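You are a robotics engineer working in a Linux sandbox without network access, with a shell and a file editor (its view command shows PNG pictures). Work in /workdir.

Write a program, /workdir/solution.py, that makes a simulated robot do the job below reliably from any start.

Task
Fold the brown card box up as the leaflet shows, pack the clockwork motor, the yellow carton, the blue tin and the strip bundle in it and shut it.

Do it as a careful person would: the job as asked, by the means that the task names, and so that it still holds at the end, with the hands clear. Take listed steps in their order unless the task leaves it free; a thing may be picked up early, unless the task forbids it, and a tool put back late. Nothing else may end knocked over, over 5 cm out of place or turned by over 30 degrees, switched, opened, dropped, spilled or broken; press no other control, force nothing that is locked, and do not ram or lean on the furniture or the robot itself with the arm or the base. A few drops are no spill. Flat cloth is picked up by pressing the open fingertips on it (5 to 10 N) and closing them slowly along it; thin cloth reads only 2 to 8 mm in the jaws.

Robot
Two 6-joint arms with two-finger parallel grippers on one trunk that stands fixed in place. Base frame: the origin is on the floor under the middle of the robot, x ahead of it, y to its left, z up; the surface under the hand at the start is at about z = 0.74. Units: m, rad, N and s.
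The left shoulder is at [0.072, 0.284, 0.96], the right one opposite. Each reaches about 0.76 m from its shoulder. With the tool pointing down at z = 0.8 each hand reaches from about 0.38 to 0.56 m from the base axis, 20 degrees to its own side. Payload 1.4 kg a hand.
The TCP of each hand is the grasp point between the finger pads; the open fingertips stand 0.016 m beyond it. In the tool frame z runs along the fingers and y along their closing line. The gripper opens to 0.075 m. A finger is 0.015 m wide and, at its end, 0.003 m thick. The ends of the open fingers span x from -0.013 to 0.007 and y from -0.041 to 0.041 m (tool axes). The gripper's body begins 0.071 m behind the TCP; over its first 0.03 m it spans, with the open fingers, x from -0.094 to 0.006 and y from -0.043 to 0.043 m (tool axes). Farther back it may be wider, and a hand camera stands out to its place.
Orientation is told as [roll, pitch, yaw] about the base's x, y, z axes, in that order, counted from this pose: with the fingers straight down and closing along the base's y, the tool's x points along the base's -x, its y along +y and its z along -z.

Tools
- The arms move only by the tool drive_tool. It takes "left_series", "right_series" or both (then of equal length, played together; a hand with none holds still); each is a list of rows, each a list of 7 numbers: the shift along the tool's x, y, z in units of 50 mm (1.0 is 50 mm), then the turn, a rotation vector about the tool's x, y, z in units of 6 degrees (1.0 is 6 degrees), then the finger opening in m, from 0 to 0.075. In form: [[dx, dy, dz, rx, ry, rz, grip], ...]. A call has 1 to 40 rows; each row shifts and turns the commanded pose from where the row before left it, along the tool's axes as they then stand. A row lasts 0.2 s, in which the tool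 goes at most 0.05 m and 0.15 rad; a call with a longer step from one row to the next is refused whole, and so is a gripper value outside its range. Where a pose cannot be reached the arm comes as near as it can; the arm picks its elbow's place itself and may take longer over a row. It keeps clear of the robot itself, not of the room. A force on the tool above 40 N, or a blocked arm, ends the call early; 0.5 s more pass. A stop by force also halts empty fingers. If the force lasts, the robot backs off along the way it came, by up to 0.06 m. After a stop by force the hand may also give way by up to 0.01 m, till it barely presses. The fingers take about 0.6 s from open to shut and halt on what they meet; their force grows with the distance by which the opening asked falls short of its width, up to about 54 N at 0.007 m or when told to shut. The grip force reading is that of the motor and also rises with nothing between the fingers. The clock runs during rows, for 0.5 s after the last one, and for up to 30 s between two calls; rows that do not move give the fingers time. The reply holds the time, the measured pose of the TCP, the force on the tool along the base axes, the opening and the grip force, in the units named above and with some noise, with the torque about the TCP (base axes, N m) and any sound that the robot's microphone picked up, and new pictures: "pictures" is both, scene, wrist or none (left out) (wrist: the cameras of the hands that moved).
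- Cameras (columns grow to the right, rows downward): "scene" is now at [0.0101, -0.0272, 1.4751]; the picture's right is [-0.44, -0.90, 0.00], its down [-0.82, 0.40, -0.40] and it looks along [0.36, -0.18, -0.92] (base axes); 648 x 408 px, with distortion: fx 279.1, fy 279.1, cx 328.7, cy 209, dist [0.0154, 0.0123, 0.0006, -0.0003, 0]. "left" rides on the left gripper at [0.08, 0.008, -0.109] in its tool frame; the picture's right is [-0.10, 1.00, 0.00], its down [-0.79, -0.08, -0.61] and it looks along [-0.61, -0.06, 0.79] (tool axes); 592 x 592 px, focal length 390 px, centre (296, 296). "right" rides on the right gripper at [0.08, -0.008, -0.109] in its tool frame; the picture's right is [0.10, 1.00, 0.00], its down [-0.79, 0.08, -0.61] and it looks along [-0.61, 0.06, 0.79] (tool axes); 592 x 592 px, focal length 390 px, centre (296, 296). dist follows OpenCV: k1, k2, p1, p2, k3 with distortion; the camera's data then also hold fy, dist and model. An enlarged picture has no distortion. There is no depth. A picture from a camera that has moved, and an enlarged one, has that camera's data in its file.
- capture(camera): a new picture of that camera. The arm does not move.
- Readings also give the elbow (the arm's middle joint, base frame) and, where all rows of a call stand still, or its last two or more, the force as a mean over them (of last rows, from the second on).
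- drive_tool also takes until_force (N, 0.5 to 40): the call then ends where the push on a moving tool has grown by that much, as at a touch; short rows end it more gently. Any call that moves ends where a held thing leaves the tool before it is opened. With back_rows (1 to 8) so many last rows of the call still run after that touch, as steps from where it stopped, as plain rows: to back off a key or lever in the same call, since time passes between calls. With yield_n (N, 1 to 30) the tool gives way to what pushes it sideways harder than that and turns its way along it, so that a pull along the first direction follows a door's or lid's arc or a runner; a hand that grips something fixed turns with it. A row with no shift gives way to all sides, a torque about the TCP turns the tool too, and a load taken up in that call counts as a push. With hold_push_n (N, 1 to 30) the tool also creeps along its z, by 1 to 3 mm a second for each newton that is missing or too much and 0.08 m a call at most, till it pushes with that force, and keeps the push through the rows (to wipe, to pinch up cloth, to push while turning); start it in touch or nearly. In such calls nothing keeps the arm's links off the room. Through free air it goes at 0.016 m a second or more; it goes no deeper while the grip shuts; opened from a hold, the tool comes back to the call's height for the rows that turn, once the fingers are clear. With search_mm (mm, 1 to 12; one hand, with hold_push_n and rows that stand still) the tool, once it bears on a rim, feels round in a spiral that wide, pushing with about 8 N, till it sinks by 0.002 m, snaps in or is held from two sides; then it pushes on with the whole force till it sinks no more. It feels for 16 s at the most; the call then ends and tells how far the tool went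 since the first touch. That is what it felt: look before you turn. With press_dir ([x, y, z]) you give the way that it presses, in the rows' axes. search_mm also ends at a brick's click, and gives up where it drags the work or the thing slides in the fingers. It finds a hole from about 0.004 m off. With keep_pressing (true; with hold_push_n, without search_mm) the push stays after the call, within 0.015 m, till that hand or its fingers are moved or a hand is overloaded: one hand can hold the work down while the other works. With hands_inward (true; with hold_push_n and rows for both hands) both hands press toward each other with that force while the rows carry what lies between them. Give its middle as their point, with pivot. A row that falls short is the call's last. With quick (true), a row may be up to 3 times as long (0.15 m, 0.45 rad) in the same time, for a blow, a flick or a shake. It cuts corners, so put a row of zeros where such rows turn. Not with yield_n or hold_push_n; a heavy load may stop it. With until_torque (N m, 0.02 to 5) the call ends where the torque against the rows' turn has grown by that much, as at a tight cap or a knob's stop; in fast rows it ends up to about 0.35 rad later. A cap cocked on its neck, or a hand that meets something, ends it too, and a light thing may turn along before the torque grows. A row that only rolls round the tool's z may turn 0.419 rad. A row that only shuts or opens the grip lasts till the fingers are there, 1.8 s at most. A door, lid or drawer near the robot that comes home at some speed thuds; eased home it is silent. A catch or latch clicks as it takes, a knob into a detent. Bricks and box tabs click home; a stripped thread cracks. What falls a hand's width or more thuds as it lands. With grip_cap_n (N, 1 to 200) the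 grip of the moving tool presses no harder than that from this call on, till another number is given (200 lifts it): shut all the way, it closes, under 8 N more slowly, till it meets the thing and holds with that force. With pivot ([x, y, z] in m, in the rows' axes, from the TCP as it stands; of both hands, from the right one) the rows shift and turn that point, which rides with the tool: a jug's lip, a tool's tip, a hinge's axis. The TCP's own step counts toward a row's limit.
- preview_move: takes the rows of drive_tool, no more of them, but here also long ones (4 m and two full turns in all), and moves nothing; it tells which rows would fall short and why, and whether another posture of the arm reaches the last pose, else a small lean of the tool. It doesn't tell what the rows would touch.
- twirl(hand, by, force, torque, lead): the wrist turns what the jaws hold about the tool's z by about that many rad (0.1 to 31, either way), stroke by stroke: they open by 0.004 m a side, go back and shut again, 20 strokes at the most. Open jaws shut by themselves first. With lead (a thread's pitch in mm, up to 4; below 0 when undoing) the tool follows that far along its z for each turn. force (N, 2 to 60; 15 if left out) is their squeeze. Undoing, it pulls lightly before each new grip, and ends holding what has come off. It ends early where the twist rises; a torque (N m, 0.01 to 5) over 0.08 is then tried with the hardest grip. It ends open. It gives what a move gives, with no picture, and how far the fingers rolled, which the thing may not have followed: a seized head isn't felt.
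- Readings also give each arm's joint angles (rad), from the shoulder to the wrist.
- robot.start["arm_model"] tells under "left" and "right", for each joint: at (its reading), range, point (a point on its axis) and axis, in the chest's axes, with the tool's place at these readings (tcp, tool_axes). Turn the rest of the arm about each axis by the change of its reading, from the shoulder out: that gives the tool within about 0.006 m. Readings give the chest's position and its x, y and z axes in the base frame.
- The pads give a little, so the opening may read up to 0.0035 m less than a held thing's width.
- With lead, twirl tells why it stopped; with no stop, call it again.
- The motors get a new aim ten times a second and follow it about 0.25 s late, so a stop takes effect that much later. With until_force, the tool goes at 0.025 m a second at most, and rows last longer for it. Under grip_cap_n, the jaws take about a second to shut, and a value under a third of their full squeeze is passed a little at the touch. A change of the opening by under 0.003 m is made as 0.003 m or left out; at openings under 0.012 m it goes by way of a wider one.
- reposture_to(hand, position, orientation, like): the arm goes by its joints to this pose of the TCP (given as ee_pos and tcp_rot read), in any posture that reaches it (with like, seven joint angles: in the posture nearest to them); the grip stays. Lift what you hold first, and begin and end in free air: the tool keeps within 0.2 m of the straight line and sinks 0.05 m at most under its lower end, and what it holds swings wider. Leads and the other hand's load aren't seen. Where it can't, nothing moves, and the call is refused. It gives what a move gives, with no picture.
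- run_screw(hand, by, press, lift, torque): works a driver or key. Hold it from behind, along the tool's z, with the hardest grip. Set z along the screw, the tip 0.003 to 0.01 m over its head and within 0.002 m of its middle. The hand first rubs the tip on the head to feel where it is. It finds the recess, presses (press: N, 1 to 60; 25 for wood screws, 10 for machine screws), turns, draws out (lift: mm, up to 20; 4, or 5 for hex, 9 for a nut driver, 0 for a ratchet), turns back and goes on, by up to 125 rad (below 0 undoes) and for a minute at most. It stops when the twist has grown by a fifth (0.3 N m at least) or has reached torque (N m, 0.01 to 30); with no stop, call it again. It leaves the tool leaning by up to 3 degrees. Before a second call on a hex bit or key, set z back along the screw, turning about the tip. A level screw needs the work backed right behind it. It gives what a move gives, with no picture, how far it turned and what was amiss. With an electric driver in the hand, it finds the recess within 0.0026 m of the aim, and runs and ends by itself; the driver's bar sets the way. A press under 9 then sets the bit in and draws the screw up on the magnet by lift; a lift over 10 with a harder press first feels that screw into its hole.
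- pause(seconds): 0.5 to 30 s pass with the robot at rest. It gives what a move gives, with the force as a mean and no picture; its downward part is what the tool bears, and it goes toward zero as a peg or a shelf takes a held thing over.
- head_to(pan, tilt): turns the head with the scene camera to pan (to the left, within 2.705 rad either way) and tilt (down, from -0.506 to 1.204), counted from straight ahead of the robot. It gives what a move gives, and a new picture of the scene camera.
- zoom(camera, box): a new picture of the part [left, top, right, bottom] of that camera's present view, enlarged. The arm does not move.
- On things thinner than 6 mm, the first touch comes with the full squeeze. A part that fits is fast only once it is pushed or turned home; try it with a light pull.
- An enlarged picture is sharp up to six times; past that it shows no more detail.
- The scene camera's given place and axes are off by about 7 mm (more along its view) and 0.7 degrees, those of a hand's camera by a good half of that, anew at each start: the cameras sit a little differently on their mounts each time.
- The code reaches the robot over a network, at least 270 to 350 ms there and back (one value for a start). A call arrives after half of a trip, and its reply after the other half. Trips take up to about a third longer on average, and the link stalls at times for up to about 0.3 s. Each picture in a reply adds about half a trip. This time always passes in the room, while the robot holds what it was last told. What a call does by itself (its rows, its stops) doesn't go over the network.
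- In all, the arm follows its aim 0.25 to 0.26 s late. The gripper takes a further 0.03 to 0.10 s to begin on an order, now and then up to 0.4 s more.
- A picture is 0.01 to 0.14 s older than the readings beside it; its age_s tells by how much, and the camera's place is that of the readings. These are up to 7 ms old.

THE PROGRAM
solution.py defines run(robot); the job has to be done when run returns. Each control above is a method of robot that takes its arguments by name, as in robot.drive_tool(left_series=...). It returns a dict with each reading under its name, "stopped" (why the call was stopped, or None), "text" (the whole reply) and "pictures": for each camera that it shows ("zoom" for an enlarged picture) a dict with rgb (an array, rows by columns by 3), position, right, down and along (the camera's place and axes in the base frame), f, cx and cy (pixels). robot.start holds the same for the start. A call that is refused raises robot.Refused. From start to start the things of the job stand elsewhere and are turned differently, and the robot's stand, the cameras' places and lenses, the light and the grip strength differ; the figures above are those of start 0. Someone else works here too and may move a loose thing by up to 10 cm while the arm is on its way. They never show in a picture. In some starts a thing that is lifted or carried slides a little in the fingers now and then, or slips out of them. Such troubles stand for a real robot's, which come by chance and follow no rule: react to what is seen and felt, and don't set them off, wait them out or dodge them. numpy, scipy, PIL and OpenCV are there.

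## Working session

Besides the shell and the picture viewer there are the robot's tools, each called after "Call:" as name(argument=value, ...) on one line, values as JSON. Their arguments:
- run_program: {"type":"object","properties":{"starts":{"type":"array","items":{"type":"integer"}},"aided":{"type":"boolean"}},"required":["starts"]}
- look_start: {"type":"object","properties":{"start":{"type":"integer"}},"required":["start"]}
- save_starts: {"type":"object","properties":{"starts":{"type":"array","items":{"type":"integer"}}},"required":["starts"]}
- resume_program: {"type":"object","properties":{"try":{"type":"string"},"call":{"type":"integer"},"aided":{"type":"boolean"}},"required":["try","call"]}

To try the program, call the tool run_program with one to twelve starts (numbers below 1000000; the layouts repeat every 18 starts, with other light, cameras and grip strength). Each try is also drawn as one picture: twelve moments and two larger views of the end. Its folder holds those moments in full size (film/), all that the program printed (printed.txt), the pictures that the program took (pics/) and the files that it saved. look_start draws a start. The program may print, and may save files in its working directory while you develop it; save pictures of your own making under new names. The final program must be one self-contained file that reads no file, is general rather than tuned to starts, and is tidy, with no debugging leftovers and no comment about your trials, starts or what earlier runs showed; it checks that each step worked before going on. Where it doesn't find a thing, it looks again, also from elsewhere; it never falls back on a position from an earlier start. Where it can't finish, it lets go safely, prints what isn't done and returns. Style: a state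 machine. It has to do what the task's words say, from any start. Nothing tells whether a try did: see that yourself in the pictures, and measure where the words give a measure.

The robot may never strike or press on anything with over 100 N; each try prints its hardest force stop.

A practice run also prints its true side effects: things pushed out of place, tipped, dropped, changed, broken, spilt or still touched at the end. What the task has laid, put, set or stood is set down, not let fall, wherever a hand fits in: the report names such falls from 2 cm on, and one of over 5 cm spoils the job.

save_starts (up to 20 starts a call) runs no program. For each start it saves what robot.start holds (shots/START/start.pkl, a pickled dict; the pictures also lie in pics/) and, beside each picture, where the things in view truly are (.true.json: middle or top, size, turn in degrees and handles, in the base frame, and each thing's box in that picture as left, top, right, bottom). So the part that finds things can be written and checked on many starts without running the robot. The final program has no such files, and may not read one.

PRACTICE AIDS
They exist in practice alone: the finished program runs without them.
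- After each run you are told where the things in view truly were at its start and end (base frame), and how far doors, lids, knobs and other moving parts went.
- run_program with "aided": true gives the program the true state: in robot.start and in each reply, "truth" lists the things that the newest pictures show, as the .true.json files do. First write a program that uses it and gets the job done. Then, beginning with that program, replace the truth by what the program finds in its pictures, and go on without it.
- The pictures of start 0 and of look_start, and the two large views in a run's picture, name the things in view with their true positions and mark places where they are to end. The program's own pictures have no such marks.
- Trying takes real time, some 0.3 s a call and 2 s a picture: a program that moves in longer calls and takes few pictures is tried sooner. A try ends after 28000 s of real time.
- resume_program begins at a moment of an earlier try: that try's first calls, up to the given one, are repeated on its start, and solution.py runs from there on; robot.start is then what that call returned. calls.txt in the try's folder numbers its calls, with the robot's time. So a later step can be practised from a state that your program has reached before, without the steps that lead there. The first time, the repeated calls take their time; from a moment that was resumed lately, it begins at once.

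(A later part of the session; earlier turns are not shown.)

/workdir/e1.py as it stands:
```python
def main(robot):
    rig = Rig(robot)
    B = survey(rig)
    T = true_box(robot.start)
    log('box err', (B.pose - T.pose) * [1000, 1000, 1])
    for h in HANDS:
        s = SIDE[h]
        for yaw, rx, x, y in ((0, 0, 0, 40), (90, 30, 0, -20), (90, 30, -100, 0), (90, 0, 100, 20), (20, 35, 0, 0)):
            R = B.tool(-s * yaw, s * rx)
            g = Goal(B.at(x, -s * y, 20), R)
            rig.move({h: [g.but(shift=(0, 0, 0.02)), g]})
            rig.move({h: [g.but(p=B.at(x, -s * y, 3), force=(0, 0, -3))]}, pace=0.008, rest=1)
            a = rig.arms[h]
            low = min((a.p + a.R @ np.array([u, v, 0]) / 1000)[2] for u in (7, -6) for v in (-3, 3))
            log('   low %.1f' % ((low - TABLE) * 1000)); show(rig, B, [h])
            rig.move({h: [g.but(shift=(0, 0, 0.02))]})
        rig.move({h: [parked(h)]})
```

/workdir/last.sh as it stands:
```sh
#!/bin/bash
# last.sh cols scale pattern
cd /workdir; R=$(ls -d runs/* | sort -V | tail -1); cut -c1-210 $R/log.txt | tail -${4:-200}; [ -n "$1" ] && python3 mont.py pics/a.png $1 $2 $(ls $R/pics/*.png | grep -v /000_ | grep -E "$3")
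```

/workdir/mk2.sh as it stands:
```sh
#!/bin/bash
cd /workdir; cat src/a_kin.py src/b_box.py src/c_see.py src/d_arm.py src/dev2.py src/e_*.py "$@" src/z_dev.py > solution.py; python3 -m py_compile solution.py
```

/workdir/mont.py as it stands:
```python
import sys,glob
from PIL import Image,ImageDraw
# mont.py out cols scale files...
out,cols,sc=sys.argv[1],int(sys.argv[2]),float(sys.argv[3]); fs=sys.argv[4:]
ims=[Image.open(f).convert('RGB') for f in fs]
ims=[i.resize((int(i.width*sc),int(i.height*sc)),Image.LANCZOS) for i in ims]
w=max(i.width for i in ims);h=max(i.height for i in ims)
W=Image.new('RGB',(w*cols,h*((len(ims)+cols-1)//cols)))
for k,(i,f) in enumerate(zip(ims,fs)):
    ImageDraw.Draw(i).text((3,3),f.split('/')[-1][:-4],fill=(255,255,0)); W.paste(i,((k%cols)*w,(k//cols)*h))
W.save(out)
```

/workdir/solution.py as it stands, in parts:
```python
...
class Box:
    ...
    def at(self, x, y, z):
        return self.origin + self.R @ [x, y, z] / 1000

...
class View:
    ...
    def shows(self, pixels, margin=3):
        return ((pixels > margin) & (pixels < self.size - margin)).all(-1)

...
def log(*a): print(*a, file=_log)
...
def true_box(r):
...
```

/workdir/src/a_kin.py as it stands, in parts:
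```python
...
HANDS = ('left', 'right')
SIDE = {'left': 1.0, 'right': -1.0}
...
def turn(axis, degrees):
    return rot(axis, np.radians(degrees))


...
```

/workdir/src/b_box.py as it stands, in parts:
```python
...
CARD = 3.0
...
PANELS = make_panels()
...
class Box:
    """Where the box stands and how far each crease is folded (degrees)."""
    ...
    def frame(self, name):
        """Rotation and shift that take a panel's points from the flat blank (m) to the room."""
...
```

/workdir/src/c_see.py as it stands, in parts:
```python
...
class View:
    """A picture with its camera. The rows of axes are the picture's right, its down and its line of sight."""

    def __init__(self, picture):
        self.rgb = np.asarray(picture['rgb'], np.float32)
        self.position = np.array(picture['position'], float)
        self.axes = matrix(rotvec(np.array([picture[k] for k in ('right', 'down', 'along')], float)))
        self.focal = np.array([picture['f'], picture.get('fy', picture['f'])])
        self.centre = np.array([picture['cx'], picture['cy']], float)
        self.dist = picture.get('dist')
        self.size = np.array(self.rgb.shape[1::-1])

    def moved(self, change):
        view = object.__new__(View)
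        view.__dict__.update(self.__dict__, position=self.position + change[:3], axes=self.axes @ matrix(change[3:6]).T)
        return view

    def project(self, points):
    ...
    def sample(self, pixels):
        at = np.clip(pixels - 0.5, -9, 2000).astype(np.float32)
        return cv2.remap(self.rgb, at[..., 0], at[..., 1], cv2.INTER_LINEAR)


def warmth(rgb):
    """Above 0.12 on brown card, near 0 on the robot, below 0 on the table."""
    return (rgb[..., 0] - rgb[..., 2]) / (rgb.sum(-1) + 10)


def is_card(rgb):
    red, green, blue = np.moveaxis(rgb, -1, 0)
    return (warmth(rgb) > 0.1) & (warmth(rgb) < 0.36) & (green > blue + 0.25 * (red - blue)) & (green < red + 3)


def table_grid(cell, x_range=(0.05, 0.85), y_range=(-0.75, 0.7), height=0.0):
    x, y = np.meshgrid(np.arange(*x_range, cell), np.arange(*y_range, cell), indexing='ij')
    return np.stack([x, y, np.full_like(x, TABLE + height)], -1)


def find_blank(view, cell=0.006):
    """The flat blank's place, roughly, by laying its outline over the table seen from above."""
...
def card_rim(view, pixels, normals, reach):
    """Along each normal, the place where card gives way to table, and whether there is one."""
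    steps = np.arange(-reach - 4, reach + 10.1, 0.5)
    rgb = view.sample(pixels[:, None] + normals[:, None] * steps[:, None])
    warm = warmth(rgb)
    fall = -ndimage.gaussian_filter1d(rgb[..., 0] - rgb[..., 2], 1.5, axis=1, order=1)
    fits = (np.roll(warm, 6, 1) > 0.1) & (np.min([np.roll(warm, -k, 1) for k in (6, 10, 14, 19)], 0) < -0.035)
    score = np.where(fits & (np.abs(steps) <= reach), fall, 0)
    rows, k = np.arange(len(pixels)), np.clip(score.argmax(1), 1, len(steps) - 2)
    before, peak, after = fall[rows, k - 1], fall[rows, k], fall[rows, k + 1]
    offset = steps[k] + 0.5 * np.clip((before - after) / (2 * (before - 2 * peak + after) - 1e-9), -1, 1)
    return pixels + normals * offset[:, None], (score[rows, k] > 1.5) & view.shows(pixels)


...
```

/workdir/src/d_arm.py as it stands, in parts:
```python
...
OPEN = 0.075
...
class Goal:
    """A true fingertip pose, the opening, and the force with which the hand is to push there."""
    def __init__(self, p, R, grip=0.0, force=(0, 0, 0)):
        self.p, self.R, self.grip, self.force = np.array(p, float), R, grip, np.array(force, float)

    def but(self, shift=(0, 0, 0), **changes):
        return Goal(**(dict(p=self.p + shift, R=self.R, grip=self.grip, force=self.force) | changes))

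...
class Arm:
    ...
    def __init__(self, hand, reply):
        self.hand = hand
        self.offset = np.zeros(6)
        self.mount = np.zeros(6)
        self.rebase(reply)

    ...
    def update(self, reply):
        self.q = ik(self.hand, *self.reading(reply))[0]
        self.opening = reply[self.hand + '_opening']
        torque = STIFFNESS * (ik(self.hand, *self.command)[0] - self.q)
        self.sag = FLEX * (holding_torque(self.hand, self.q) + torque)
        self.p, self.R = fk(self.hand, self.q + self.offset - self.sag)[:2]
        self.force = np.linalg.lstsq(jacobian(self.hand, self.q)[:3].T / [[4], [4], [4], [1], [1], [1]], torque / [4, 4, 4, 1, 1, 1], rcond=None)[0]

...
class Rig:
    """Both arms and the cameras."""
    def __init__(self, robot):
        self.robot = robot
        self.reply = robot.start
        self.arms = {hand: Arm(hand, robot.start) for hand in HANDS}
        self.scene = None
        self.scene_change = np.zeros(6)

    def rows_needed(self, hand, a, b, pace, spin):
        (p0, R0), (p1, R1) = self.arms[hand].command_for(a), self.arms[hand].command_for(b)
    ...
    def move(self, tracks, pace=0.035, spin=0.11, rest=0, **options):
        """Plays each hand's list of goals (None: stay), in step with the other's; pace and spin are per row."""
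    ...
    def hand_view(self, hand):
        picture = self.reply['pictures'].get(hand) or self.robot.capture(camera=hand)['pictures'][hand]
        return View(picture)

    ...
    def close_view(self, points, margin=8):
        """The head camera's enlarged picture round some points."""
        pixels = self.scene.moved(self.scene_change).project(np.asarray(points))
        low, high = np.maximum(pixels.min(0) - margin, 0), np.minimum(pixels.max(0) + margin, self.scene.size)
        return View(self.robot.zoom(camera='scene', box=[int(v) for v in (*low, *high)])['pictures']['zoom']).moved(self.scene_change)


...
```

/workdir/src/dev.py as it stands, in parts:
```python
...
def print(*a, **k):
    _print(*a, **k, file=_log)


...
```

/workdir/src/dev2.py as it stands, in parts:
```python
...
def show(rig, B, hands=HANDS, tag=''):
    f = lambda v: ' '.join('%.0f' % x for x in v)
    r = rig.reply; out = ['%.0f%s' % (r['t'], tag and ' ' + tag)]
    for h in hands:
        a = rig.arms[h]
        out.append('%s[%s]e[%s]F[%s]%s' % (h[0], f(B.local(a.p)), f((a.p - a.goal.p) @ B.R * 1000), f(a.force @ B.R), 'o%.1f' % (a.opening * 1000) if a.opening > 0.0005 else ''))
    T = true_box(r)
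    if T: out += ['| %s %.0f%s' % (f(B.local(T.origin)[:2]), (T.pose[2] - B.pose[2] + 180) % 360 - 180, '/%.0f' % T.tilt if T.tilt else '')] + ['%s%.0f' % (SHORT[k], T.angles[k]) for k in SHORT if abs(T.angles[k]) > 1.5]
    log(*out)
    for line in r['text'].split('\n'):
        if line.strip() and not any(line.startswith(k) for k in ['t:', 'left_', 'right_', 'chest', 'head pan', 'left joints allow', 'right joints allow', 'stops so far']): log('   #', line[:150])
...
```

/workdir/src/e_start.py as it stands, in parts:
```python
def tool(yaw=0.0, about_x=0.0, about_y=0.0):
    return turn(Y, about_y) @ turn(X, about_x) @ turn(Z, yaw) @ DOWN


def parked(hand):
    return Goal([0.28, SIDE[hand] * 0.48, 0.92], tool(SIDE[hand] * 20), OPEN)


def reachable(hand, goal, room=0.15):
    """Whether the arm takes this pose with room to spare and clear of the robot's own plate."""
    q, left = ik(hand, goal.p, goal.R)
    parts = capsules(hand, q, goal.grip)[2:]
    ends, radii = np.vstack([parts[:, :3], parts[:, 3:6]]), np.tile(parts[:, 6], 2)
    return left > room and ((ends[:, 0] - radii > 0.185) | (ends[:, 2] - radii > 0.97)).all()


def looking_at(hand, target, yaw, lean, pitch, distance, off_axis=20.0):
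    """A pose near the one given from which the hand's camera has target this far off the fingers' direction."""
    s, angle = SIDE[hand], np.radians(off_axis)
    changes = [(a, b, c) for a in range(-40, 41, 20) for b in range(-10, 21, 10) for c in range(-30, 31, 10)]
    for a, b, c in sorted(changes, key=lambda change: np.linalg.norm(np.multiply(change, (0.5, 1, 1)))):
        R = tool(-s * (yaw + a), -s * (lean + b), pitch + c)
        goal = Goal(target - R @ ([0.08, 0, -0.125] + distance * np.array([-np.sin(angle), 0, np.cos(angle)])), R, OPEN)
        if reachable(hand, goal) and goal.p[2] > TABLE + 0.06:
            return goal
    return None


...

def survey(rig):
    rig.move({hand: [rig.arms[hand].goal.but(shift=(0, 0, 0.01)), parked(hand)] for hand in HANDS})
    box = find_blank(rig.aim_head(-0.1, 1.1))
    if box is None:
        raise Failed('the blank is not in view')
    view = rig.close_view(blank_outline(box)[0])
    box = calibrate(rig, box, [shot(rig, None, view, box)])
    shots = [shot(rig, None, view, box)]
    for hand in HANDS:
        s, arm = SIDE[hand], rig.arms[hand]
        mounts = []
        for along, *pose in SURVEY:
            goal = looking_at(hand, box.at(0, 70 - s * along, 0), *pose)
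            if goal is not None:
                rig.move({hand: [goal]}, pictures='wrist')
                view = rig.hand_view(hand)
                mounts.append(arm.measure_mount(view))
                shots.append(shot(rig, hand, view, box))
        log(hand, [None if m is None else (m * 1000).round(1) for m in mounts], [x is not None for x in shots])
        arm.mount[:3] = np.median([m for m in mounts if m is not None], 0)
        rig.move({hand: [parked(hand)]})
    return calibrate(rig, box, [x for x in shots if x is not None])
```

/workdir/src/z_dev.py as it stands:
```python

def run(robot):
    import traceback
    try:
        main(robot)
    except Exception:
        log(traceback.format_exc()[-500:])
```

Call:
run_program(starts=[5], aided=true)

```text
start 5: the program ran to its end; ended at 4 s after 1 calls; force stops 0; side effects: none; picture: runs/019_start5/film.png
truly, at the start (base frame, m): brown card box middle [0.406, -0.016, 0.741], turned -170.0 degrees; brown card box inside top [0.406, -0.018, 0.743], turned -170.0 degrees; yellow carton middle [0.293, 0.322, 0.751], turned 83.0 degrees; blue tin middle [0.36, 0.245, 0.751], turned 101.0 degrees; strip bundle middle [0.418, -0.434, 0.748], turned 124.0 degrees; brown card box right back ear middle [0.307, -0.143, 0.741], turned to 0.0 degrees (shut 90.0, open 0.0); brown card box right front ear middle [0.27, 0.069, 0.741], turned to -0.0 degrees (shut 90.0, open 0.0); brown card box right lid wing middle [0.336, -0.248, 0.741], turned to 0.0 degrees (shut 90.0, open 0.0); brown card box right side middle [0.288, -0.037, 0.741], turned to 0.0 degrees (shut 90.0, open 0.0); brown card box back wall middle [0.425, -0.124, 0.741], turned to -0.0 degrees (shut 90.0, open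 0.0); brown card box wall top middle [0.382, 0.122, 0.741], turned to -0.0 degrees (shut 90.0, open 0.0); brown card box inner wall middle [0.377, 0.152, 0.741], turned to -0.0 degrees (shut 90.0, open 0.0); brown card box front wall middle [0.387, 0.091, 0.741], turned to -0.0 degrees (shut 90.0, open 0.0); brown card box lid middle [0.442, -0.226, 0.741], turned to 0.0 degrees (shut 90.0, open 0.0); brown card box lid flap middle [0.459, -0.324, 0.741], turned to 0.0 degrees (shut 90.0, open 0.0); brown card box left back ear middle [0.542, -0.102, 0.741], turned to 0.0 degrees (shut 90.0, open 0.0)
truly, at the end (base frame, m): brown card box middle [0.406, -0.016, 0.741], turned -170.0 degrees; clockwork motor middle [0.646, -0.328, 0.751], turned 173.0 degrees; brown card box inside top [0.406, -0.018, 0.743], turned -170.0 degrees; yellow carton middle [0.293, 0.322, 0.751], turned 83.0 degrees; blue tin middle [0.36, 0.245, 0.751], turned 101.0 degrees; strip bundle middle [0.418, -0.434, 0.748], turned 124.0 degrees; brown card box right lid wing middle [0.336, -0.248, 0.741], turned to 0.0 degrees (shut 90.0, open 0.0); brown card box lid flap middle [0.459, -0.324, 0.741], turned to 0.0 degrees (shut 90.0, open 0.0); brown card box lid middle [0.442, -0.226, 0.741], turned to 0.0 degrees (shut 90.0, open 0.0); brown card box right back ear middle [0.307, -0.143, 0.741], turned to 0.0 degrees (shut 90.0, open 0.0); brown card box inner wall middle [0.377, 0.152, 0.741], turned to -0.0 degrees (shut 90.0, open 0.0); brown card box wall top middle [0.382, 0.122, 0.741], turned to -0.0 degrees (shut 90.0, open 0.0); brown card box left lid wing middle [0.549, -0.211, 0.741], turned to 0.0 degrees (shut 90.0, open 0.0); brown card box back wall middle [0.425,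 -0.124, 0.741], turned to -0.0 degrees (shut 90.0, open 0.0); brown card box front wall middle [0.387, 0.091, 0.741], turned to -0.0 degrees (shut 90.0, open 0.0); brown card box right front ear middle [0.27, 0.069, 0.741], turned to -0.0 degrees (shut 90.0, open 0.0)
truly, parts that move: brown card box right back ear turns from 90 (shut) to 0 (open) degrees: 0 at the start, 0 to 0 on the way, 0 at the end; brown card box right front ear turns from 90 (shut) to 0 (open) degrees: -0 at the start, -0 to -0 on the way, -0 at the end; brown card box right lid wing turns from 90 (shut) to 0 (open) degrees: 0 at the start, 0 to 0 on the way, 0 at the end; brown card box right side turns from 90 (shut) to 0 (open) degrees: 0 at the start, 0 to 0 on the way, 0 at the end; brown card box back wall turns from 90 (shut) to 0 (open) degrees: -0 at the start, -0 to -0 on the way, -0 at the end; brown card box wall top turns from 90 (shut) to 0 (open) degrees: -0 at the start, -0 to -0 on the way, -0 at the end; brown card box inner wall turns from 90 (shut) to 0 (open) degrees: -0 at the start, -0 to -0 on the way, -0 at the end; brown card box front wall turns from 90 (shut) to 0 (open) degrees: -0 at the start, -0 to -0 on the way, -0 at the end
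```

```bash
cd /workdir && for r in runs/019*; do cat $r/log.txt | sed 's/array//g' | tr '\n' '~' | sed 's/   low \([-0-9.]*\)~/low \1 /g' | tr '~' '\n' | cut -c1-260; done
```

```text
CUT stopped in row 13 (left hand): the arm was blocked; the commanded pose is now the measured one []
ast):
  File "solution.py", line 688, in run
    main(robot)
    



^^^^^^^
  File "solution.py", line 669, in main
    B = survey(rig)
  File "solution.py", line 644, in survey
    rig.move({hand: [rig.arms[hand].goal.but(shift=(0, 0, 0.01)), parked(hand)] for hand in HANDS})
    







^^^^^^^^^^^^^^^^^^^^^^^^^^^^^^^^^^^^^^^^^^^^^^^^^^^^^^^^^^^^^^^^^^^^^^^^^^^^^^^^^^^^^^^
  File "solution.py", line 502, in move
    raise Failed('a move was cut short')
<run_path>.Failed: a move was cut short
```

```bash
cd /workdir && ls runs/019_start5/film; python3 -c "
import cv2; im=cv2.imread('runs/019_start5/film.png'); print(im.shape); h=im.shape[0]; cv2.imwrite('pics/a.png',im[int(h*0.55):])"
```

```text
00_0s.png
01_0s.png
02_0s.png
03_0s.png
04_0s.png
05_0s.png
06_4s.png
07_4s.png
08_4s.png
09_4s.png
10_4s.png
11_4s.png
(1000, 1280, 3)
```

View /workdir/pics/a.png

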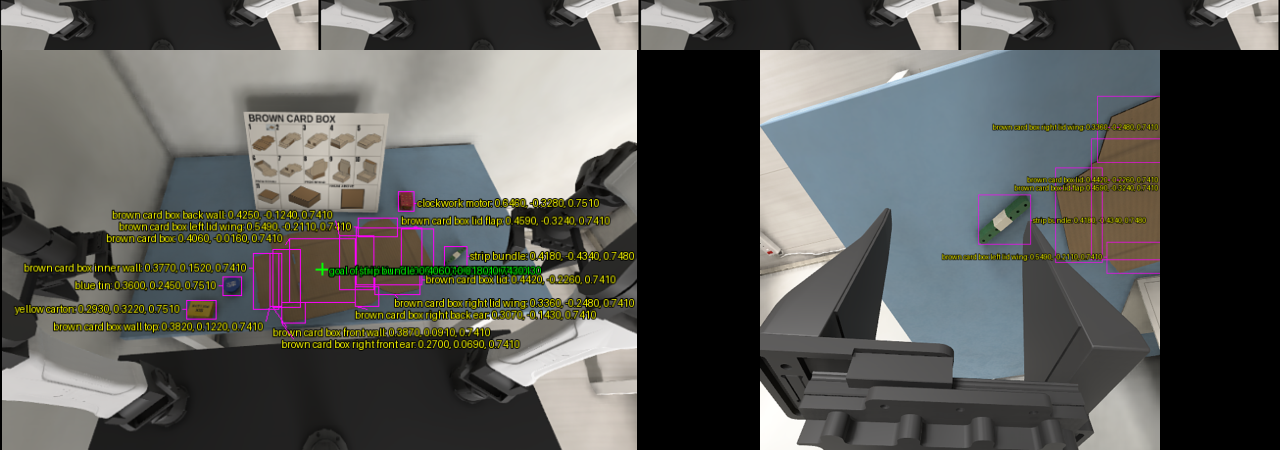

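```bash
cd /workdir
cat >> src/c_see.py <<'E'
def is_table(rgb):
    red, green, blue = np.moveaxis(rgb, -1, 0)
    return (warmth(rgb) < -0.045) & (green > red + 0.3 * (blue - red))


def table_extent(view, box, cell=0.005):
    """The table's near edge (x) and its left end (y), as far as the picture shows them."""
    grid = table_grid(cell, y_range=(-0.9, 0.9))
    blue = cv2.morphologyEx(is_table(view.sample(view.project(grid))).astype(np.uint8), cv2.MORPH_OPEN, np.ones((5, 5), np.uint8))
    labels, _ = ndimage.label(blue)
    seen = grid[(np.bincount(labels.ravel()) > 300)[labels] & (labels > 0)]
    return np.percentile(seen[:, 0], 0.5), max(np.percentile(seen[:, 1], 99.9), box.origin[1] + 0.35)


E
./mk2.sh e1.py; cat > t.py <<'E'
import os,json; os.chdir('/tmp')
exec(open('/workdir/solution.py').read())
for s in range(18):
    st=pickle.load(open(f'/workdir/shots/{s}/start.pkl','rb')); st['truth']=json.load(open(f'/workdir/shots/{s}/pics/000_scene.true.json'))['things']
    v=View(st['pictures']['scene']); b=find_blank(v); e=table_extent(v,b)
    print(s,b.pose*[1000,1000,1],'%.3f %.3f  rel %.3f %.3f'%(*e,e[0]-b.pose[0],e[1]-b.pose[1]),np.array(st['left_ee_pos'])*100,np.array(st['right_ee_pos'])*100)
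E
python3 t.py
```

```text
0 [ 294. -164.  207.] 0.190 0.380  rel -0.104 0.544 [27.1 -2.3 97.7] [ 32.1 -35.1  98. ]
1 [480.  70. 210.] 0.285 0.587  rel -0.195 0.517 [35.3 17.5 95.1] [31.9 -9.5 95.1]
2 [450. -74. 189.] 0.280 0.420  rel -0.170 0.494 [27.2  2.9 95.2] [ 32.6 -22.4  99.3]
3 [474. -98. 156.] 0.275 0.475  rel -0.199 0.573 [26.7  5.7 99.7] [ 33.2 -21.   97.6]
4 [486.  76. 159.] 0.330 0.620  rel -0.156 0.544 [ 29.6  15.4 102. ] [ 31.1 -11.9  98.1]
5 [408. -14. 189.] 0.225 0.530  rel -0.183 0.544 [ 25.3  10.5 101.1] [ 29.3 -16.   99.2]
6 [ 348. -140.  213.] 0.190 0.430  rel -0.158 0.570 [27.3 -1.  95.2] [ 27.4 -32.5 101. ]
7 [474.   4. 192.] 0.320 0.540  rel -0.154 0.536 [27.6 44.1 97.1] [ 29.1 -16.4 102.1]
8 [354. -38. 189.] 0.195 0.470  rel -0.159 0.508 [26.8  4.9 95.2] [ 32.  -23.2  99.1]
9 [402. -26. 144.] 0.180 0.480  rel -0.222 0.506 [32.5  7.7 95.2] [ 31.6 -23.6 101. ]
10 [384. -32. 150.] 0.235 0.485  rel -0.149 0.517 [32.5  8.5 95.2] [ 32.7 -22.2  97.3]
11 [444. -62. 168.] 0.280 0.470  rel -0.164 0.532 [27.1  3.3 95.2] [ 28.2 -17.8 101.4]
12 [414. -56. 192.] 0.270 0.460  rel -0.144 0.516 [25.7  8.7 99.2] [ 38.1 -21.8  95.1]
13 [294.  22. 192.] 0.190 0.525  rel -0.104 0.503 [26.   8.4 99.2] [ 32.2 -22.9  95.2]Traceback (most recent call last):
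  File "/workdir/t.py", line 5, in <module>
    v=View(st['pictures']['scene']); b=find_blank(v); e=table_extent(v,b)
                                                        ~~~~~~~~~~~~^^^^^
  File "<string>", line 387, in table_extent
    return _quantile_unchecked(
        a, q, axis, out, overwrite_input, method, keepdims, weights)
    return _ureduce(a,
                    func=_quantile_ureduce_func,
    ...<5 lines>...
                    overwrite_input=overwrite_input,
                    method=method)
    r = func(a, **kwargs)
    result = _quantile(arr,
                       quantiles=q,
    ...<2 lines>...
                       out=out,
                       weights=wgt)
    slices_having_nans = np.isnan(arr[-1, ...])
                                  ~~~^^^^^^^^^
IndexError: index -1 is out of bounds for axis 0 with size 0
```

```bash
cd /workdir && cat > t.py <<'E'
import os,json; os.chdir('/tmp')
exec(open('/workdir/solution.py').read())
np.set_printoptions(precision=2,suppress=True)
lg=lambda c:np.log(np.array([c[0]/c[1],c[2]/c[1]]))
for s in range(18):
    st=pickle.load(open(f'/workdir/shots/{s}/start.pkl','rb')); st['truth']=json.load(open(f'/workdir/shots/{s}/pics/000_scene.true.json'))['things']
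    T=true_box(st); out=[]
    for cam in ('scene','left','right'):
        v=View(st['pictures'][cam])
        P=np.array([T.at(x,y,3) for x in range(-70,71,10) for y in range(-170,280,15)]); uv=v.project(P); c=v.sample(uv[None])[0]; ok=v.shows(uv)&(warmth(c)>0.08)
        card=np.median(c[ok],0) if ok.sum()>10 else np.ones(3)
        a=v.rgb.reshape(-1,3); w=warmth(a); tab=np.median(a[(w<np.percentile(w,8))&(a.sum(1)>90)],0)
        if cam=='scene': ref=np.median(a[a.sum(1)>np.percentile(a.sum(1),75)],0)
        else:
            b=v.rgb[400:,150:450].reshape(-1,3); ref=v.rgb[510:,130:460].reshape(-1,3).mean(0)
        out.append('%s card %s tab %s ref %s'%(cam[0],lg(card)-lg(ref),lg(tab)-lg(ref),lg(ref)) if cam!='right' else '')
    print(s,*out)
E
python3 t.py
```

```text
0 s card [ 0.18 -0.31] tab [-0.2   0.12] ref [ 0.01 -0.07] l card [ 0.19 -0.31] tab [-0.19  0.11] ref [ 0.06 -0.08] 
1 s card [ 0.2  -0.32] tab [-0.17  0.12] ref [ 0.07 -0.05] l card [ 0.19 -0.32] tab [-0.19  0.12] ref [ 0.06 -0.06] 
2 s card [ 0.18 -0.28] tab [-0.19  0.13] ref [-0.06  0.02] l card [ 0.18 -0.3 ] tab [-0.19  0.11] ref [-0.03  0.05] 
3 s card [ 0.18 -0.31] tab [-0.19  0.12] ref [ 0.01 -0.04] l card [ 0.2  -0.32] tab [-0.2  0.1] ref [-0.01 -0.  ] 
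4 s card [ 0.19 -0.3 ] tab [-0.19  0.12] ref [0.01 0.01] l card [ 0.19 -0.31] tab [-0.19  0.11] ref [0.04 0.  ] 
5 s card [ 0.18 -0.31] tab [-0.2   0.12] ref [-0.03 -0.01] l card [ 0.19 -0.32] tab [-0.2   0.12] ref [ 0.05 -0.03] 
6 s card [ 0.19 -0.29] tab [-0.18  0.12] ref [0.02 0.  ] l card [ 0.19 -0.32] tab [-0.19  0.1 ] ref [-0.02  0.06] 
7 s card [ 0.17 -0.29] tab [-0.2   0.14] ref [-0.01  0.04] l card [ 0.18 -0.32] tab [-0.18  0.11] ref [-0.02  0.05] 
8 s card [ 0.22 -0.35] tab [-0.18  0.08] ref [-0.05  0.01] l card [ 0.19 -0.32] tab [-0.18  0.11] ref [-0.03 -0.02] 
9 s card [ 0.19 -0.31] tab [-0.19  0.13] ref [ 0.01 -0.04] l card [ 0.19 -0.32] tab [-0.18  0.11] ref [-0.03  0.01] 
10 s card [ 0.19 -0.31] tab [-0.2   0.14] ref [ 0.04 -0.08] l card [ 0.19 -0.32] tab [-0.19  0.12] ref [ 0.01 -0.01] 
11 s card [ 0.18 -0.29] tab [-0.18  0.13] ref [-0.04  0.03] l card [ 0.19 -0.32] tab [-0.18  0.09] ref [0.01 0.04] 
12 s card [ 0.19 -0.3 ] tab [-0.17  0.12] ref [ 0.03 -0.08] l card [ 0.19 -0.31] tab [-0.19  0.13] ref [ 0.04 -0.1 ] 
13 s card [ 0.18 -0.29] tab [-0.19  0.14] ref [ 0.05 -0.07] l card [ 0.17 -0.3 ] tab [-0.19  0.12] ref [ 0.06 -0.08] 
14 s card [ 0.2  -0.31] tab [-0.17  0.13] ref [ 0.08 -0.11] l card [ 0.18 -0.3 ] tab [-0.19  0.12] ref [ 0.06 -0.1 ] 
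15 s card [ 0.19 -0.31] tab [-0.19  0.11] ref [ 0.02 -0.  ] l card [ 0.18 -0.32] tab [-0.2  0.1] ref [ 0.03 -0.01] 
16 s card [ 0.2  -0.31] tab [-0.17  0.12] ref [ 0.05 -0.07] l card [ 0.19 -0.31] tab [-0.19  0.11] ref [ 0.09 -0.09] 
17 s card [ 0.19 -0.29] tab [-0.19  0.13] ref [ 0.06 -0.05] l card [ 0.19 -0.32] tab [-0.18  0.12] ref [ 0.01 -0.  ] 
```

```bash
cd /workdir && python3 - <<'E'
s=open('src/c_see.py').read()
s=s.replace('''    def __init__(self, picture):
        self.rgb = np.asarray(picture['rgb'], np.float32)
''','''    def __init__(self, picture, gain):
        self.rgb = np.asarray(picture['rgb'], np.float32) * np.float32(gain)
''')
s=s.replace('''def warmth(rgb):
    """Above 0.12 on brown card, near 0 on the robot, below 0 on the table."""''','''def white_balance(camera, picture):
    """Gains that turn grey things grey: the walls and arms for the head camera, the gripper's body for a hand's."""
    rgb = np.asarray(picture['rgb'], float)
    pixels = rgb.reshape(-1, 3)
    bright = pixels.sum(1) > np.percentile(pixels.sum(1), 75)
    grey = np.median(pixels[bright], 0) if camera == 'scene' else rgb[510:, 130:460].mean((0, 1))
    return grey.mean() / grey


def warmth(rgb):
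    """About 0.16 on the brown card, 0 on the robot and -0.1 on the table."""''')
s=s.replace("(warmth(rgb) > 0.1) & (warmth(rgb) < 0.36)","(warmth(rgb) > 0.09) & (warmth(rgb) < 0.27)").replace("np.roll(warm, 6, 1) > 0.1)","np.roll(warm, 6, 1) > 0.09)")
open('src/c_see.py','w').write(s)
s=open('src/d_arm.py').read()
s=s.replace('''        self.scene = None
''','''        self.gain = {camera: white_balance(camera, picture) for camera, picture in robot.start['pictures'].items()}
        self.scene = View(robot.start['pictures']['scene'], self.gain['scene'])
''')
s=s.replace("return View(picture)","return View(picture, self.gain[hand])").replace("['pictures']['scene'])\n        return self.scene","['pictures']['scene'], self.gain['scene'])\n        return self.scene")
s=s.replace("        return View(self.robot.zoom(camera='scene', box=[int(v) for v in (*low, *high)])['pictures']['zoom']).moved(self.scene_change)","        picture = self.robot.zoom(camera='scene', box=[int(v) for v in (*low, *high)])['pictures']['zoom']\n        return View(picture, self.gain['scene']).moved(self.scene_change)")
s=s.replace("        self.scene_change = np.zeros(6)\n","        self.scene_change = np.zeros(6)\n        self.edge, self.wall = 0.2, 0.38\n")
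open('src/d_arm.py','w').write(s)
s=open('src/e_start.py').read()
s=s.replace('''def parked(hand):
    return Goal([0.28, SIDE[hand] * 0.48, 0.92], tool(SIDE[hand] * 20), OPEN)''','''def parked(rig, hand):
    return Goal([0.29, min(rig.wall - 0.14, 0.4) if hand == 'left' else -0.46, 0.94], tool(), OPEN)''')
s=s.replace('''def reachable(hand, goal, room=0.15):''','''def reachable(rig, hand, goal, room=0.15):''').replace("clear of the robot's own plate","clear of the robot's own plate and the wall")
s=s.replace("(ends[:, 2] - radii > 0.97)).all()","(ends[:, 2] - radii > 0.97)).all() and (ends[:, 1] + radii < rig.wall - 0.02).all()")
s=s.replace("def looking_at(hand,","def looking_at(rig, hand,").replace("reachable(hand, goal) ","reachable(rig, hand, goal) ").replace("looking_at(hand, box","looking_at(rig, hand, box").replace("parked(hand)","parked(rig, hand)")
s=s.replace('''def survey(rig):
''','''def survey(rig):
    box = find_blank(rig.scene)
    rig.edge, rig.wall = table_extent(rig.scene, box)
''')
open('src/e_start.py','w').write(s)
s=open('e1.py').read().replace("parked(h)","parked(rig, h)"); open('e1.py','w').write(s)
s=open('src/z_dev.py').read().replace("log(traceback.format_exc()[-500:])","log(*[l for l in traceback.format_exc().split('\\n') if l.strip(' ^~')][-7:])"); open('src/z_dev.py','w').write(s)
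E
./mk2.sh e1.py
```

```text
(no output)
```

Call:
run_program(starts=[8], aided=true)

```text
start 8: the program ran to its end; ended at 108 s after 47 calls; force stops 0; side effects: none; picture: runs/020_start8/film.png
truly, at the start (base frame, m): brown card box middle [0.35, -0.035, 0.741], turned -172.0 degrees; clockwork motor middle [0.425, -0.527, 0.751], turned 76.0 degrees; brown card box inside top [0.35, -0.037, 0.743], turned -172.0 degrees; yellow carton middle [0.348, 0.237, 0.751], turned -16.0 degrees; blue tin middle [0.436, 0.315, 0.751], turned 154.0 degrees; strip bundle middle [0.287, -0.477, 0.748], turned 47.0 degrees; brown card box right front ear middle [0.217, 0.055, 0.741], turned to -0.0 degrees (shut 90.0, open 0.0); brown card box front wall middle [0.335, 0.073, 0.741], turned to -0.0 degrees (shut 90.0, open 0.0); brown card box wall top middle [0.33, 0.104, 0.741], turned to -0.0 degrees (shut 90.0, open 0.0); brown card box inner wall middle [0.326, 0.134, 0.741], turned to -0.0 degrees (shut 90.0, open 0.0); brown card box right side middle [0.231, -0.052, 0.741], turned to 0.0 degrees (shut 90.0, open 0.0); brown card box right lid wing middle [0.272, -0.265, 0.741], turned to 0.0 degrees (shut 90.0, open 0.0); brown card box lid middle [0.379, -0.247, 0.741], turned to 0.0 degrees (shut 90.0, open 0.0); brown card box back wall middle [0.364, -0.144, 0.741], turned to -0.0 degrees (shut 90.0, open 0.0); brown card box right back ear middle [0.246, -0.158, 0.741], turned to 0.0 degrees (shut 90.0, open 0.0); brown card box left front ear middle [0.453, 0.088, 0.741], turned to -0.0 degrees (shut 90.0, open 0.0)
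truly, at the end (base frame, m): brown card box middle [0.35, -0.035, 0.742], turned -172.0 degrees; clockwork motor middle [0.425, -0.527, 0.751], turned 76.0 degrees; brown card box inside top [0.35, -0.037, 0.743], turned -172.0 degrees; yellow carton middle [0.348, 0.237, 0.751], turned -16.0 degrees; blue tin middle [0.436, 0.315, 0.751], turned 154.0 degrees; strip bundle middle [0.287, -0.477, 0.748], turned 47.0 degrees; brown card box lid flap middle [0.392, -0.345, 0.741], turned to 0.0 degrees (shut 90.0, open 0.0); brown card box right lid wing middle [0.272, -0.265, 0.742], turned to 0.0 degrees (shut 90.0, open 0.0); brown card box inner wall middle [0.326, 0.134, 0.742], turned to -0.0 degrees (shut 90.0, open 0.0); brown card box wall top middle [0.33, 0.103, 0.742], turned to -0.0 degrees (shut 90.0, open 0.0); brown card box lid middle [0.379, -0.247, 0.741], turned to -0.0 degrees (shut 90.0, open 0.0); brown card box front wall middle [0.335, 0.073, 0.742], turned to 0.0 degrees (shut 90.0, open 0.0); brown card box left front ear middle [0.453, 0.087, 0.742], turned to 0.0 degrees (shut 90.0, open 0.0); brown card box right front ear middle [0.217, 0.055, 0.742], turned to 0.0 degrees (shut 90.0, open 0.0); brown card box left lid wing middle [0.486, -0.235, 0.742], turned to 0.0 degrees (shut 90.0, open 0.0); brown card box right back ear middle [0.246, -0.158, 0.742], turned to 0.0 degrees (shut 90.0, open 0.0)
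truly, parts that move: brown card box right front ear turns from 90 (shut) to 0 (open) degrees: -0 at the start, -0 to -0 on the way, 0 at the end; brown card box front wall turns from 90 (shut) to 0 (open) degrees: -0 at the start, -0 to -0 on the way, 0 at the end; brown card box wall top turns from 90 (shut) to 0 (open) degrees: -0 at the start, -0 to -0 on the way, -0 at the end; brown card box inner wall turns from 90 (shut) to 0 (open) degrees: -0 at the start, -0 to -0 on the way, -0 at the end; brown card box right side turns from 90 (shut) to 0 (open) degrees: 0 at the start, 0 to 0 on the way, 0 at the end; brown card box right lid wing turns from 90 (shut) to 0 (open) degrees: 0 at the start, 0 to 0 on the way, 0 at the end; brown card box lid turns from 90 (shut) to 0 (open) degrees: 0 at the start, 0 to 0 on the way, -0 at the end; brown card box back wall turns from 90 (shut) to 0 (open) degrees: -0 at the start, -0 to -0 on the way, 0 at the end
```

```bash
cd /workdir && for r in runs/020*; do cat $r/log.txt | sed 's/array//g' | tr '\n' '~' | sed 's/   low \([-0-9.]*\)~/low \1 /g' | tr '~' '\n' | cut -c1-300; done
```

```text
calibrated 1.6 0.43 [ -1.3  10.6 -22.5   0.   -0.    7.8  11.4   5.7  -0. ] [(([ 0.,  0., -0., -0.,  0.,  0.]), ([ 0.,  0.,  0.,  0., -0., -0.])), (([ 0.,  0., -0.,  0.,  0., -0.]), ([ 0.,  0.,  0.,  0.,  0., -0.]))]
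left [([-0.7, -1.9,  3.9]), None, None, None, None] [True, True, True, True, True, True]
right [([-1.1,  1.6, -2.4]), None, None, None, None] [True, True, True, True, True, True, True, True, True, True, True]
calibrated 2.7 0.9 [-10.4  -6.    3.9 -10.2  -6.6   7.9  10.7   6.1   3.6] [(([-0.2, -0.2, -0.4,  2.4,  1.3,  0.5]), ([-0.7, -1.9,  3.9, -4.7,  5.1,  0.3])), (([ 0.1, -1.1,  0.3,  1. , -0.8, -1. ]), ([-1.1,  1.6, -2.4,  1.7,  0.9,  0.1]))]
box err [-7.4  1.7 -0.2]
low 3.6 44 l[1 -43 4]e[1 -3 1]F[-0 1 -3] | -7 3 0
low 4.1 52 l[2 15 8]e[2 -5 5]F[-1 3 -7] | -7 3 0
low 2.3 57 l[-97 -5 6]e[3 -5 3]F[-1 2 -5] | -7 3 0
low 6.0 62 l[100 -21 6]e[0 -1 3]F[-0 0 -4] | -7 3 0
low 2.1 69 l[2 -5 5]e[2 -5 2]F[-0 3 -6] | -7 3 0
low 6.7 79 r[0 42 7]e[0 2 4]F[-0 -0 -5] | -7 3 0
low 7.5 86 r[3 -17 11]e[3 3 8]F[-2 -3 -9] | -7 3 0
low 6.5 91 r[-97 1 10]e[3 1 7]F[-1 -1 -6] | -7 3 0
low 7.6 96 r[102 20 8]e[2 0 5]F[-1 0 -6] | -7 3 0
low 5.7 103 r[3 2 9]e[3 2 6]F[-1 -2 -6] | -7 3 0
```

```bash
cd /workdir && cat >> src/dev2.py <<'E'
import base64, zlib
class Counted:
    def __init__(s, robot, n=0): s._r, s.n, s.start, s.Refused = robot, n, robot.start, robot.Refused; s.truth = robot.start.get('truth', [])
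    def __getattr__(s, name):
        def f(**k):
            r = getattr(s._r, name)(**k); s.n += 1
            s.truth = r.get('truth', s.truth)
            return r
        return f
def truth(rig):
    T = true_box({'truth': rig.robot.truth})
    if T is None: return None
    g = getattr(rig, 'gauge', None)
    if g is not None:
        a, b = g; R = turn(Z, b[2] - a[2])[:2, :2]
        T.__init__(*(b[:2] + R @ (T.pose[:2] - a[:2])), T.pose[2] + b[2] - a[2], T.angles)
    if hasattr(rig, 'last'):
        for k in PANELS:
            if k not in T.seen: T.angles[k] = rig.last.get(k, 0.0)
    rig.last = dict(T.angles)
    return T
def save(rig, name, **more):
    d = {k: v for k, v in rig.__dict__.items() if k not in ('robot', 'reply', 'arms', 'scene')}
    sc = dict(rig.scene.__dict__, rgb=None)
    arms = {h: dict(a.__dict__, goal=a.goal.__dict__) for h, a in rig.arms.items()}
    open('state_%s.txt' % name, 'w').write(base64.b64encode(zlib.compress(pickle.dumps((rig.robot.n, d, sc, arms, more)))).decode())
    log('== %s call %d' % (name, rig.robot.n))
def load(robot, text):
    n, d, sc, arms, more = pickle.loads(zlib.decompress(base64.b64decode(text)))
    rig = object.__new__(Rig); rig.__dict__.update(d, robot=Counted(robot, n), reply=robot.start, arms={}, scene=object.__new__(View)); rig.scene.__dict__.update(sc)
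    for h, a in arms.items():
        rig.arms[h] = object.__new__(Arm); rig.arms[h].__dict__.update(a, goal=Goal(**a['goal']))
    return rig, more
def snap(rig, B, wrist=()):
    rig.close_view([B.at(x, y, z) for x in (-150, 150) for y in (-200, 300) for z in (0, 100)], 0)
    for h in wrist: rig.robot.capture(camera=h)
def peek(rig, B, x, y, z, r=90):
    rig.close_view([B.at(x + a, y + b, z) for a in (-r, r) for b in (-r, r)], 0)
E
python3 - <<'E'
s=open('/workdir/src/dev2.py').read().replace("    T = true_box(r)\n","    T = truth(rig)\n")
open('/workdir/src/dev2.py','w').write(s)
E
cat > mk2.sh <<'E'
#!/bin/bash
# mk2.sh exp.py [run state]
cd /workdir; cat src/a_kin.py src/b_box.py src/c_see.py src/d_arm.py src/dev2.py src/e_*.py $1 src/z_dev.py > solution.py
if [ -n "$2" ]; then echo "STATE = '$(cat runs/$2*/state_$3.txt)'" >> solution.py; echo "$(basename runs/$2*) $(grep "== $3 " runs/$2*/log.txt | tail -1)"; else echo "STATE = None" >> solution.py; fi
python3 -m py_compile solution.py
E
cat > dry.py <<'E'
"""kinematic dry run of a resumed solution.py"""
import os,sys; os.chdir('/tmp'); G={}
exec(open('/workdir/solution.py').read(),G); import numpy as np
class Robot:
    start={'truth':[]}
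    class Refused(Exception): pass
    def __getattr__(s,n):
        def f(**k):
            r={'stopped':None,'text':'','t':0,'pictures':{}}
            for h,a in RIG[0].arms.items():
                p,R=G['fk'](h,G['ik'](h,a.goal.p,a.goal.R)[0]-a.offset+a.sag)[:2]
                r[h+'_ee_pos']=p-0.016*R[:,2]; r[h+'_tcp_rot']=G['Rot'].from_matrix(R@G['DOWN']).as_euler('xyz'); r[h+'_opening']=a.goal.grip; r[h+'_grasp_force']=0
            return r
        return f
RIG=[]; load=G['load']
def ld(r,t):
    rig,m=load(r,t); RIG.append(rig); rig.reply={'t':0,'text':''}; return rig,m
G['load']=ld; G['snap']=G['peek']=lambda *a,**k:None
tr=G['truth']; G['truth']=lambda rig: G['Box'](*rig.pose,getattr(rig,'last',{})) if sys._getframe(1).f_code.co_name!='show' else None
G['run'](Robot())
L=open('log.txt').read().split('\n')
for i,l in enumerate(L):
    if '!!' in l or 'Error' in l: print(l[:600],'->',next((x[:40] for x in L[i+1:] if '!!' not in x),''))
print('dry done',len(L))
E
cat >> src/e_start.py <<'E'
def press(box, hand, x, y, force, yaw=90, lean=30, pitch=0):
    """Shut fingertips pressing on the flat card."""
    s = SIDE[hand]
    return Goal(box.at(x, y, CARD + 2), box.tool(-s * yaw, s * lean, pitch), 0.0, (0, 0, -force))


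def above(goal, height, **changes):
    return goal.but(shift=(0, 0, height), force=(0, 0, 0), **changes)


def slide_blank(rig, box, target):
    """Draws the blank over the table with a fingertip of each hand."""
    spots = {'left': (0, -70), 'right': (0, 190)}
    start = {hand: press(box, hand, *spots[hand], 3, 70, 25) for hand in HANDS}
    rig.move({hand: [above(start[hand], 0.09), above(start[hand], 0.02)] for hand in HANDS})
    tracks = {hand: [start[hand]] for hand in HANDS}
    for t in np.linspace(0, 1, 5):
        now = Box(*(box.pose + t * (target.pose - box.pose)))
        for hand in HANDS:
            way = target.at(*spots[hand], 0) - box.at(*spots[hand], 0)
            goal = press(now, hand, *spots[hand], 3, 70, 25)
            tracks[hand].append(goal.but(force=goal.force + 2.0 * way / (np.linalg.norm(way) + 0.005)))
    rig.move(tracks, pace=0.012, rest=1)
    show(rig, target)
    rig.move({hand: [above(tracks[hand][-1], 0.003), above(tracks[hand][-1], 0.06)] for hand in HANDS}, pace=0.02)


E
cat > e1.py <<'E'
def main(robot):
    rig = Rig(Counted(robot))
    B = survey(rig)
    rig.gauge = (true_box(robot.start).pose, B.pose)
    C = Box(np.clip(rig.edge + 0.15, 0.36, 0.44), 0.03, 180)
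    slide_blank(rig, B, C)
    rig.move({h: [parked(rig, h)] for h in HANDS}, pictures='scene')
    show(rig, C)
    rig.pose = truth(rig).pose
    save(rig, 'flat')
E
./mk2.sh e1.py
```

```text
(no output)
```

Call:
run_program(starts=[5], aided=true)

```text
start 5: the program ran to its end; ended at 53 s after 19 calls; force stops 0; side effects: none; picture: runs/021_start5/film.png
truly, at the start (base frame, m): brown card box middle [0.406, -0.016, 0.741], turned -170.0 degrees; brown card box inside top [0.406, -0.018, 0.743], turned -170.0 degrees; yellow carton middle [0.293, 0.322, 0.751], turned 83.0 degrees; blue tin middle [0.36, 0.245, 0.751], turned 101.0 degrees; strip bundle middle [0.418, -0.434, 0.748], turned 124.0 degrees; brown card box right back ear middle [0.307, -0.143, 0.741], turned to 0.0 degrees (shut 90.0, open 0.0); brown card box right front ear middle [0.27, 0.069, 0.741], turned to -0.0 degrees (shut 90.0, open 0.0); brown card box right lid wing middle [0.336, -0.248, 0.741], turned to 0.0 degrees (shut 90.0, open 0.0); brown card box right side middle [0.288, -0.037, 0.741], turned to 0.0 degrees (shut 90.0, open 0.0); brown card box back wall middle [0.425, -0.124, 0.741], turned to -0.0 degrees (shut 90.0, open 0.0); brown card box wall top middle [0.382, 0.122, 0.741], turned to -0.0 degrees (shut 90.0, open 0.0); brown card box inner wall middle [0.377, 0.152, 0.741], turned to -0.0 degrees (shut 90.0, open 0.0); brown card box front wall middle [0.387, 0.091, 0.741], turned to -0.0 degrees (shut 90.0, open 0.0); brown card box lid middle [0.442, -0.226, 0.741], turned to 0.0 degrees (shut 90.0, open 0.0); brown card box lid flap middle [0.459, -0.324, 0.741], turned to 0.0 degrees (shut 90.0, open 0.0); brown card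 box left back ear middle [0.542, -0.102, 0.741], turned to 0.0 degrees (shut 90.0, open 0.0)
truly, at the end (base frame, m): brown card box middle [0.383, 0.013, 0.742], turned -176.0 degrees; clockwork motor middle [0.646, -0.328, 0.751], turned 173.0 degrees; brown card box inside top [0.384, 0.011, 0.743], turned -176.0 degrees; yellow carton middle [0.293, 0.322, 0.751], turned 83.0 degrees; blue tin middle [0.36, 0.245, 0.751], turned 101.0 degrees; strip bundle middle [0.418, -0.434, 0.748], turned 124.0 degrees; brown card box lid flap middle [0.406, -0.299, 0.742], turned to 0.0 degrees (shut 90.0, open 0.0); brown card box inner wall middle [0.371, 0.183, 0.742], turned to 0.0 degrees (shut 90.0, open 0.0); brown card box right lid wing middle [0.291, -0.211, 0.742], turned to 0.0 degrees (shut 90.0, open 0.0); brown card box wall top middle [0.373, 0.153, 0.741], turned to 0.0 degrees (shut 90.0, open 0.0); brown card box right front ear middle [0.257, 0.112, 0.742], turned to 0.0 degrees (shut 90.0, open 0.0); brown card box front wall middle [0.376, 0.122, 0.741], turned to -0.0 degrees (shut 90.0, open 0.0); brown card box lid middle [0.399, -0.2, 0.741], turned to 0.0 degrees (shut 90.0, open 0.0); brown card box left front ear middle [0.494, 0.129, 0.742], turned to 0.0 degrees (shut 90.0, open 0.0); brown card box left lid wing middle [0.507, -0.195, 0.742], turned to 0.0 degrees (shut 90.0, open 0.0); brown card box right back ear middle [0.272, -0.103, 0.742], turned to -0.0 degrees (shut 90.0, open 0.0)
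truly, parts that move: brown card box right back ear turns from 90 (shut) to 0 (open) degrees: 0 at the start, 0 to 0 on the way, -0 at the end; brown card box right front ear turns from 90 (shut) to 0 (open) degrees: -0 at the start, -0 to -0 on the way, 0 at the end; brown card box right lid wing turns from 90 (shut) to 0 (open) degrees: 0 at the start, 0 to 0 on the way, 0 at the end; brown card box right side turns from 90 (shut) to 0 (open) degrees: 0 at the start, 0 to 0 on the way, 0 at the end; brown card box back wall turns from 90 (shut) to 0 (open) degrees: -0 at the start, -0 to -0 on the way, -0 at the end; brown card box wall top turns from 90 (shut) to 0 (open) degrees: -0 at the start, -0 to -0 on the way, 0 at the end; brown card box inner wall turns from 90 (shut) to 0 (open) degrees: -0 at the start, -0 to -0 on the way, 0 at the end; brown card box front wall turns from 90 (shut) to 0 (open) degrees: -0 at the start, -0 to -0 on the way, -0 at the end
```

```bash
cd /workdir && ./last.sh | sed 's/array//g'; tail -3 runs/021*/calls.txt
```

```text
calibrated 0.9 0.19 [-3.9  4.9 21.7 -0.   0.  -0.2  6.9  4.   0.5] [(([-0.,  0.,  0., -0.,  0.,  0.]), ([ 0.,  0.,  0.,  0.,  0., -0.])), (([ 0., -0., -0.,  0., -0.,  0.]), ([ 0.,  0.,  0., 
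left [([-1.9, -0.4,  4.8]), None, None, None, None] [True, True, True, True, True, True]
right [([-1.7, -0.7,  0.5]), None, None, None, None] [True, True, True, True, True, True, True, True, True, True, True]
calibrated 5.4 0.92 [ 6.3 -4.4 -5.4  6.  -2.2 -0.4  6.8  3.5 -5. ] [(([ 0.1, -1. , -0.3, -1.3,  0. , -3.1]), ([-1.9, -0.4,  4.8,  3.7,  3.4, 27.2])), (([-0.9, -0.7, -0.6, -0.8, -2.6, -0.4]), arra
47 l[-5 -64 8]e[-5 6 3]F[1 -2 -3] r[-7 191 7]e[-7 1 2]F[2 -1 -4] | -13 14 4
53 l[88 -360 200]e[3 -0 -0]F[-0 0 1]o74.7 r[82 489 201]e[-3 -1 1]F[0 0 -1]o75.0 | -12 14 4
== flat call 19
17 47.4 s drive_tool
18 49.3 s drive_tool
19 52.6 s drive_tool
```

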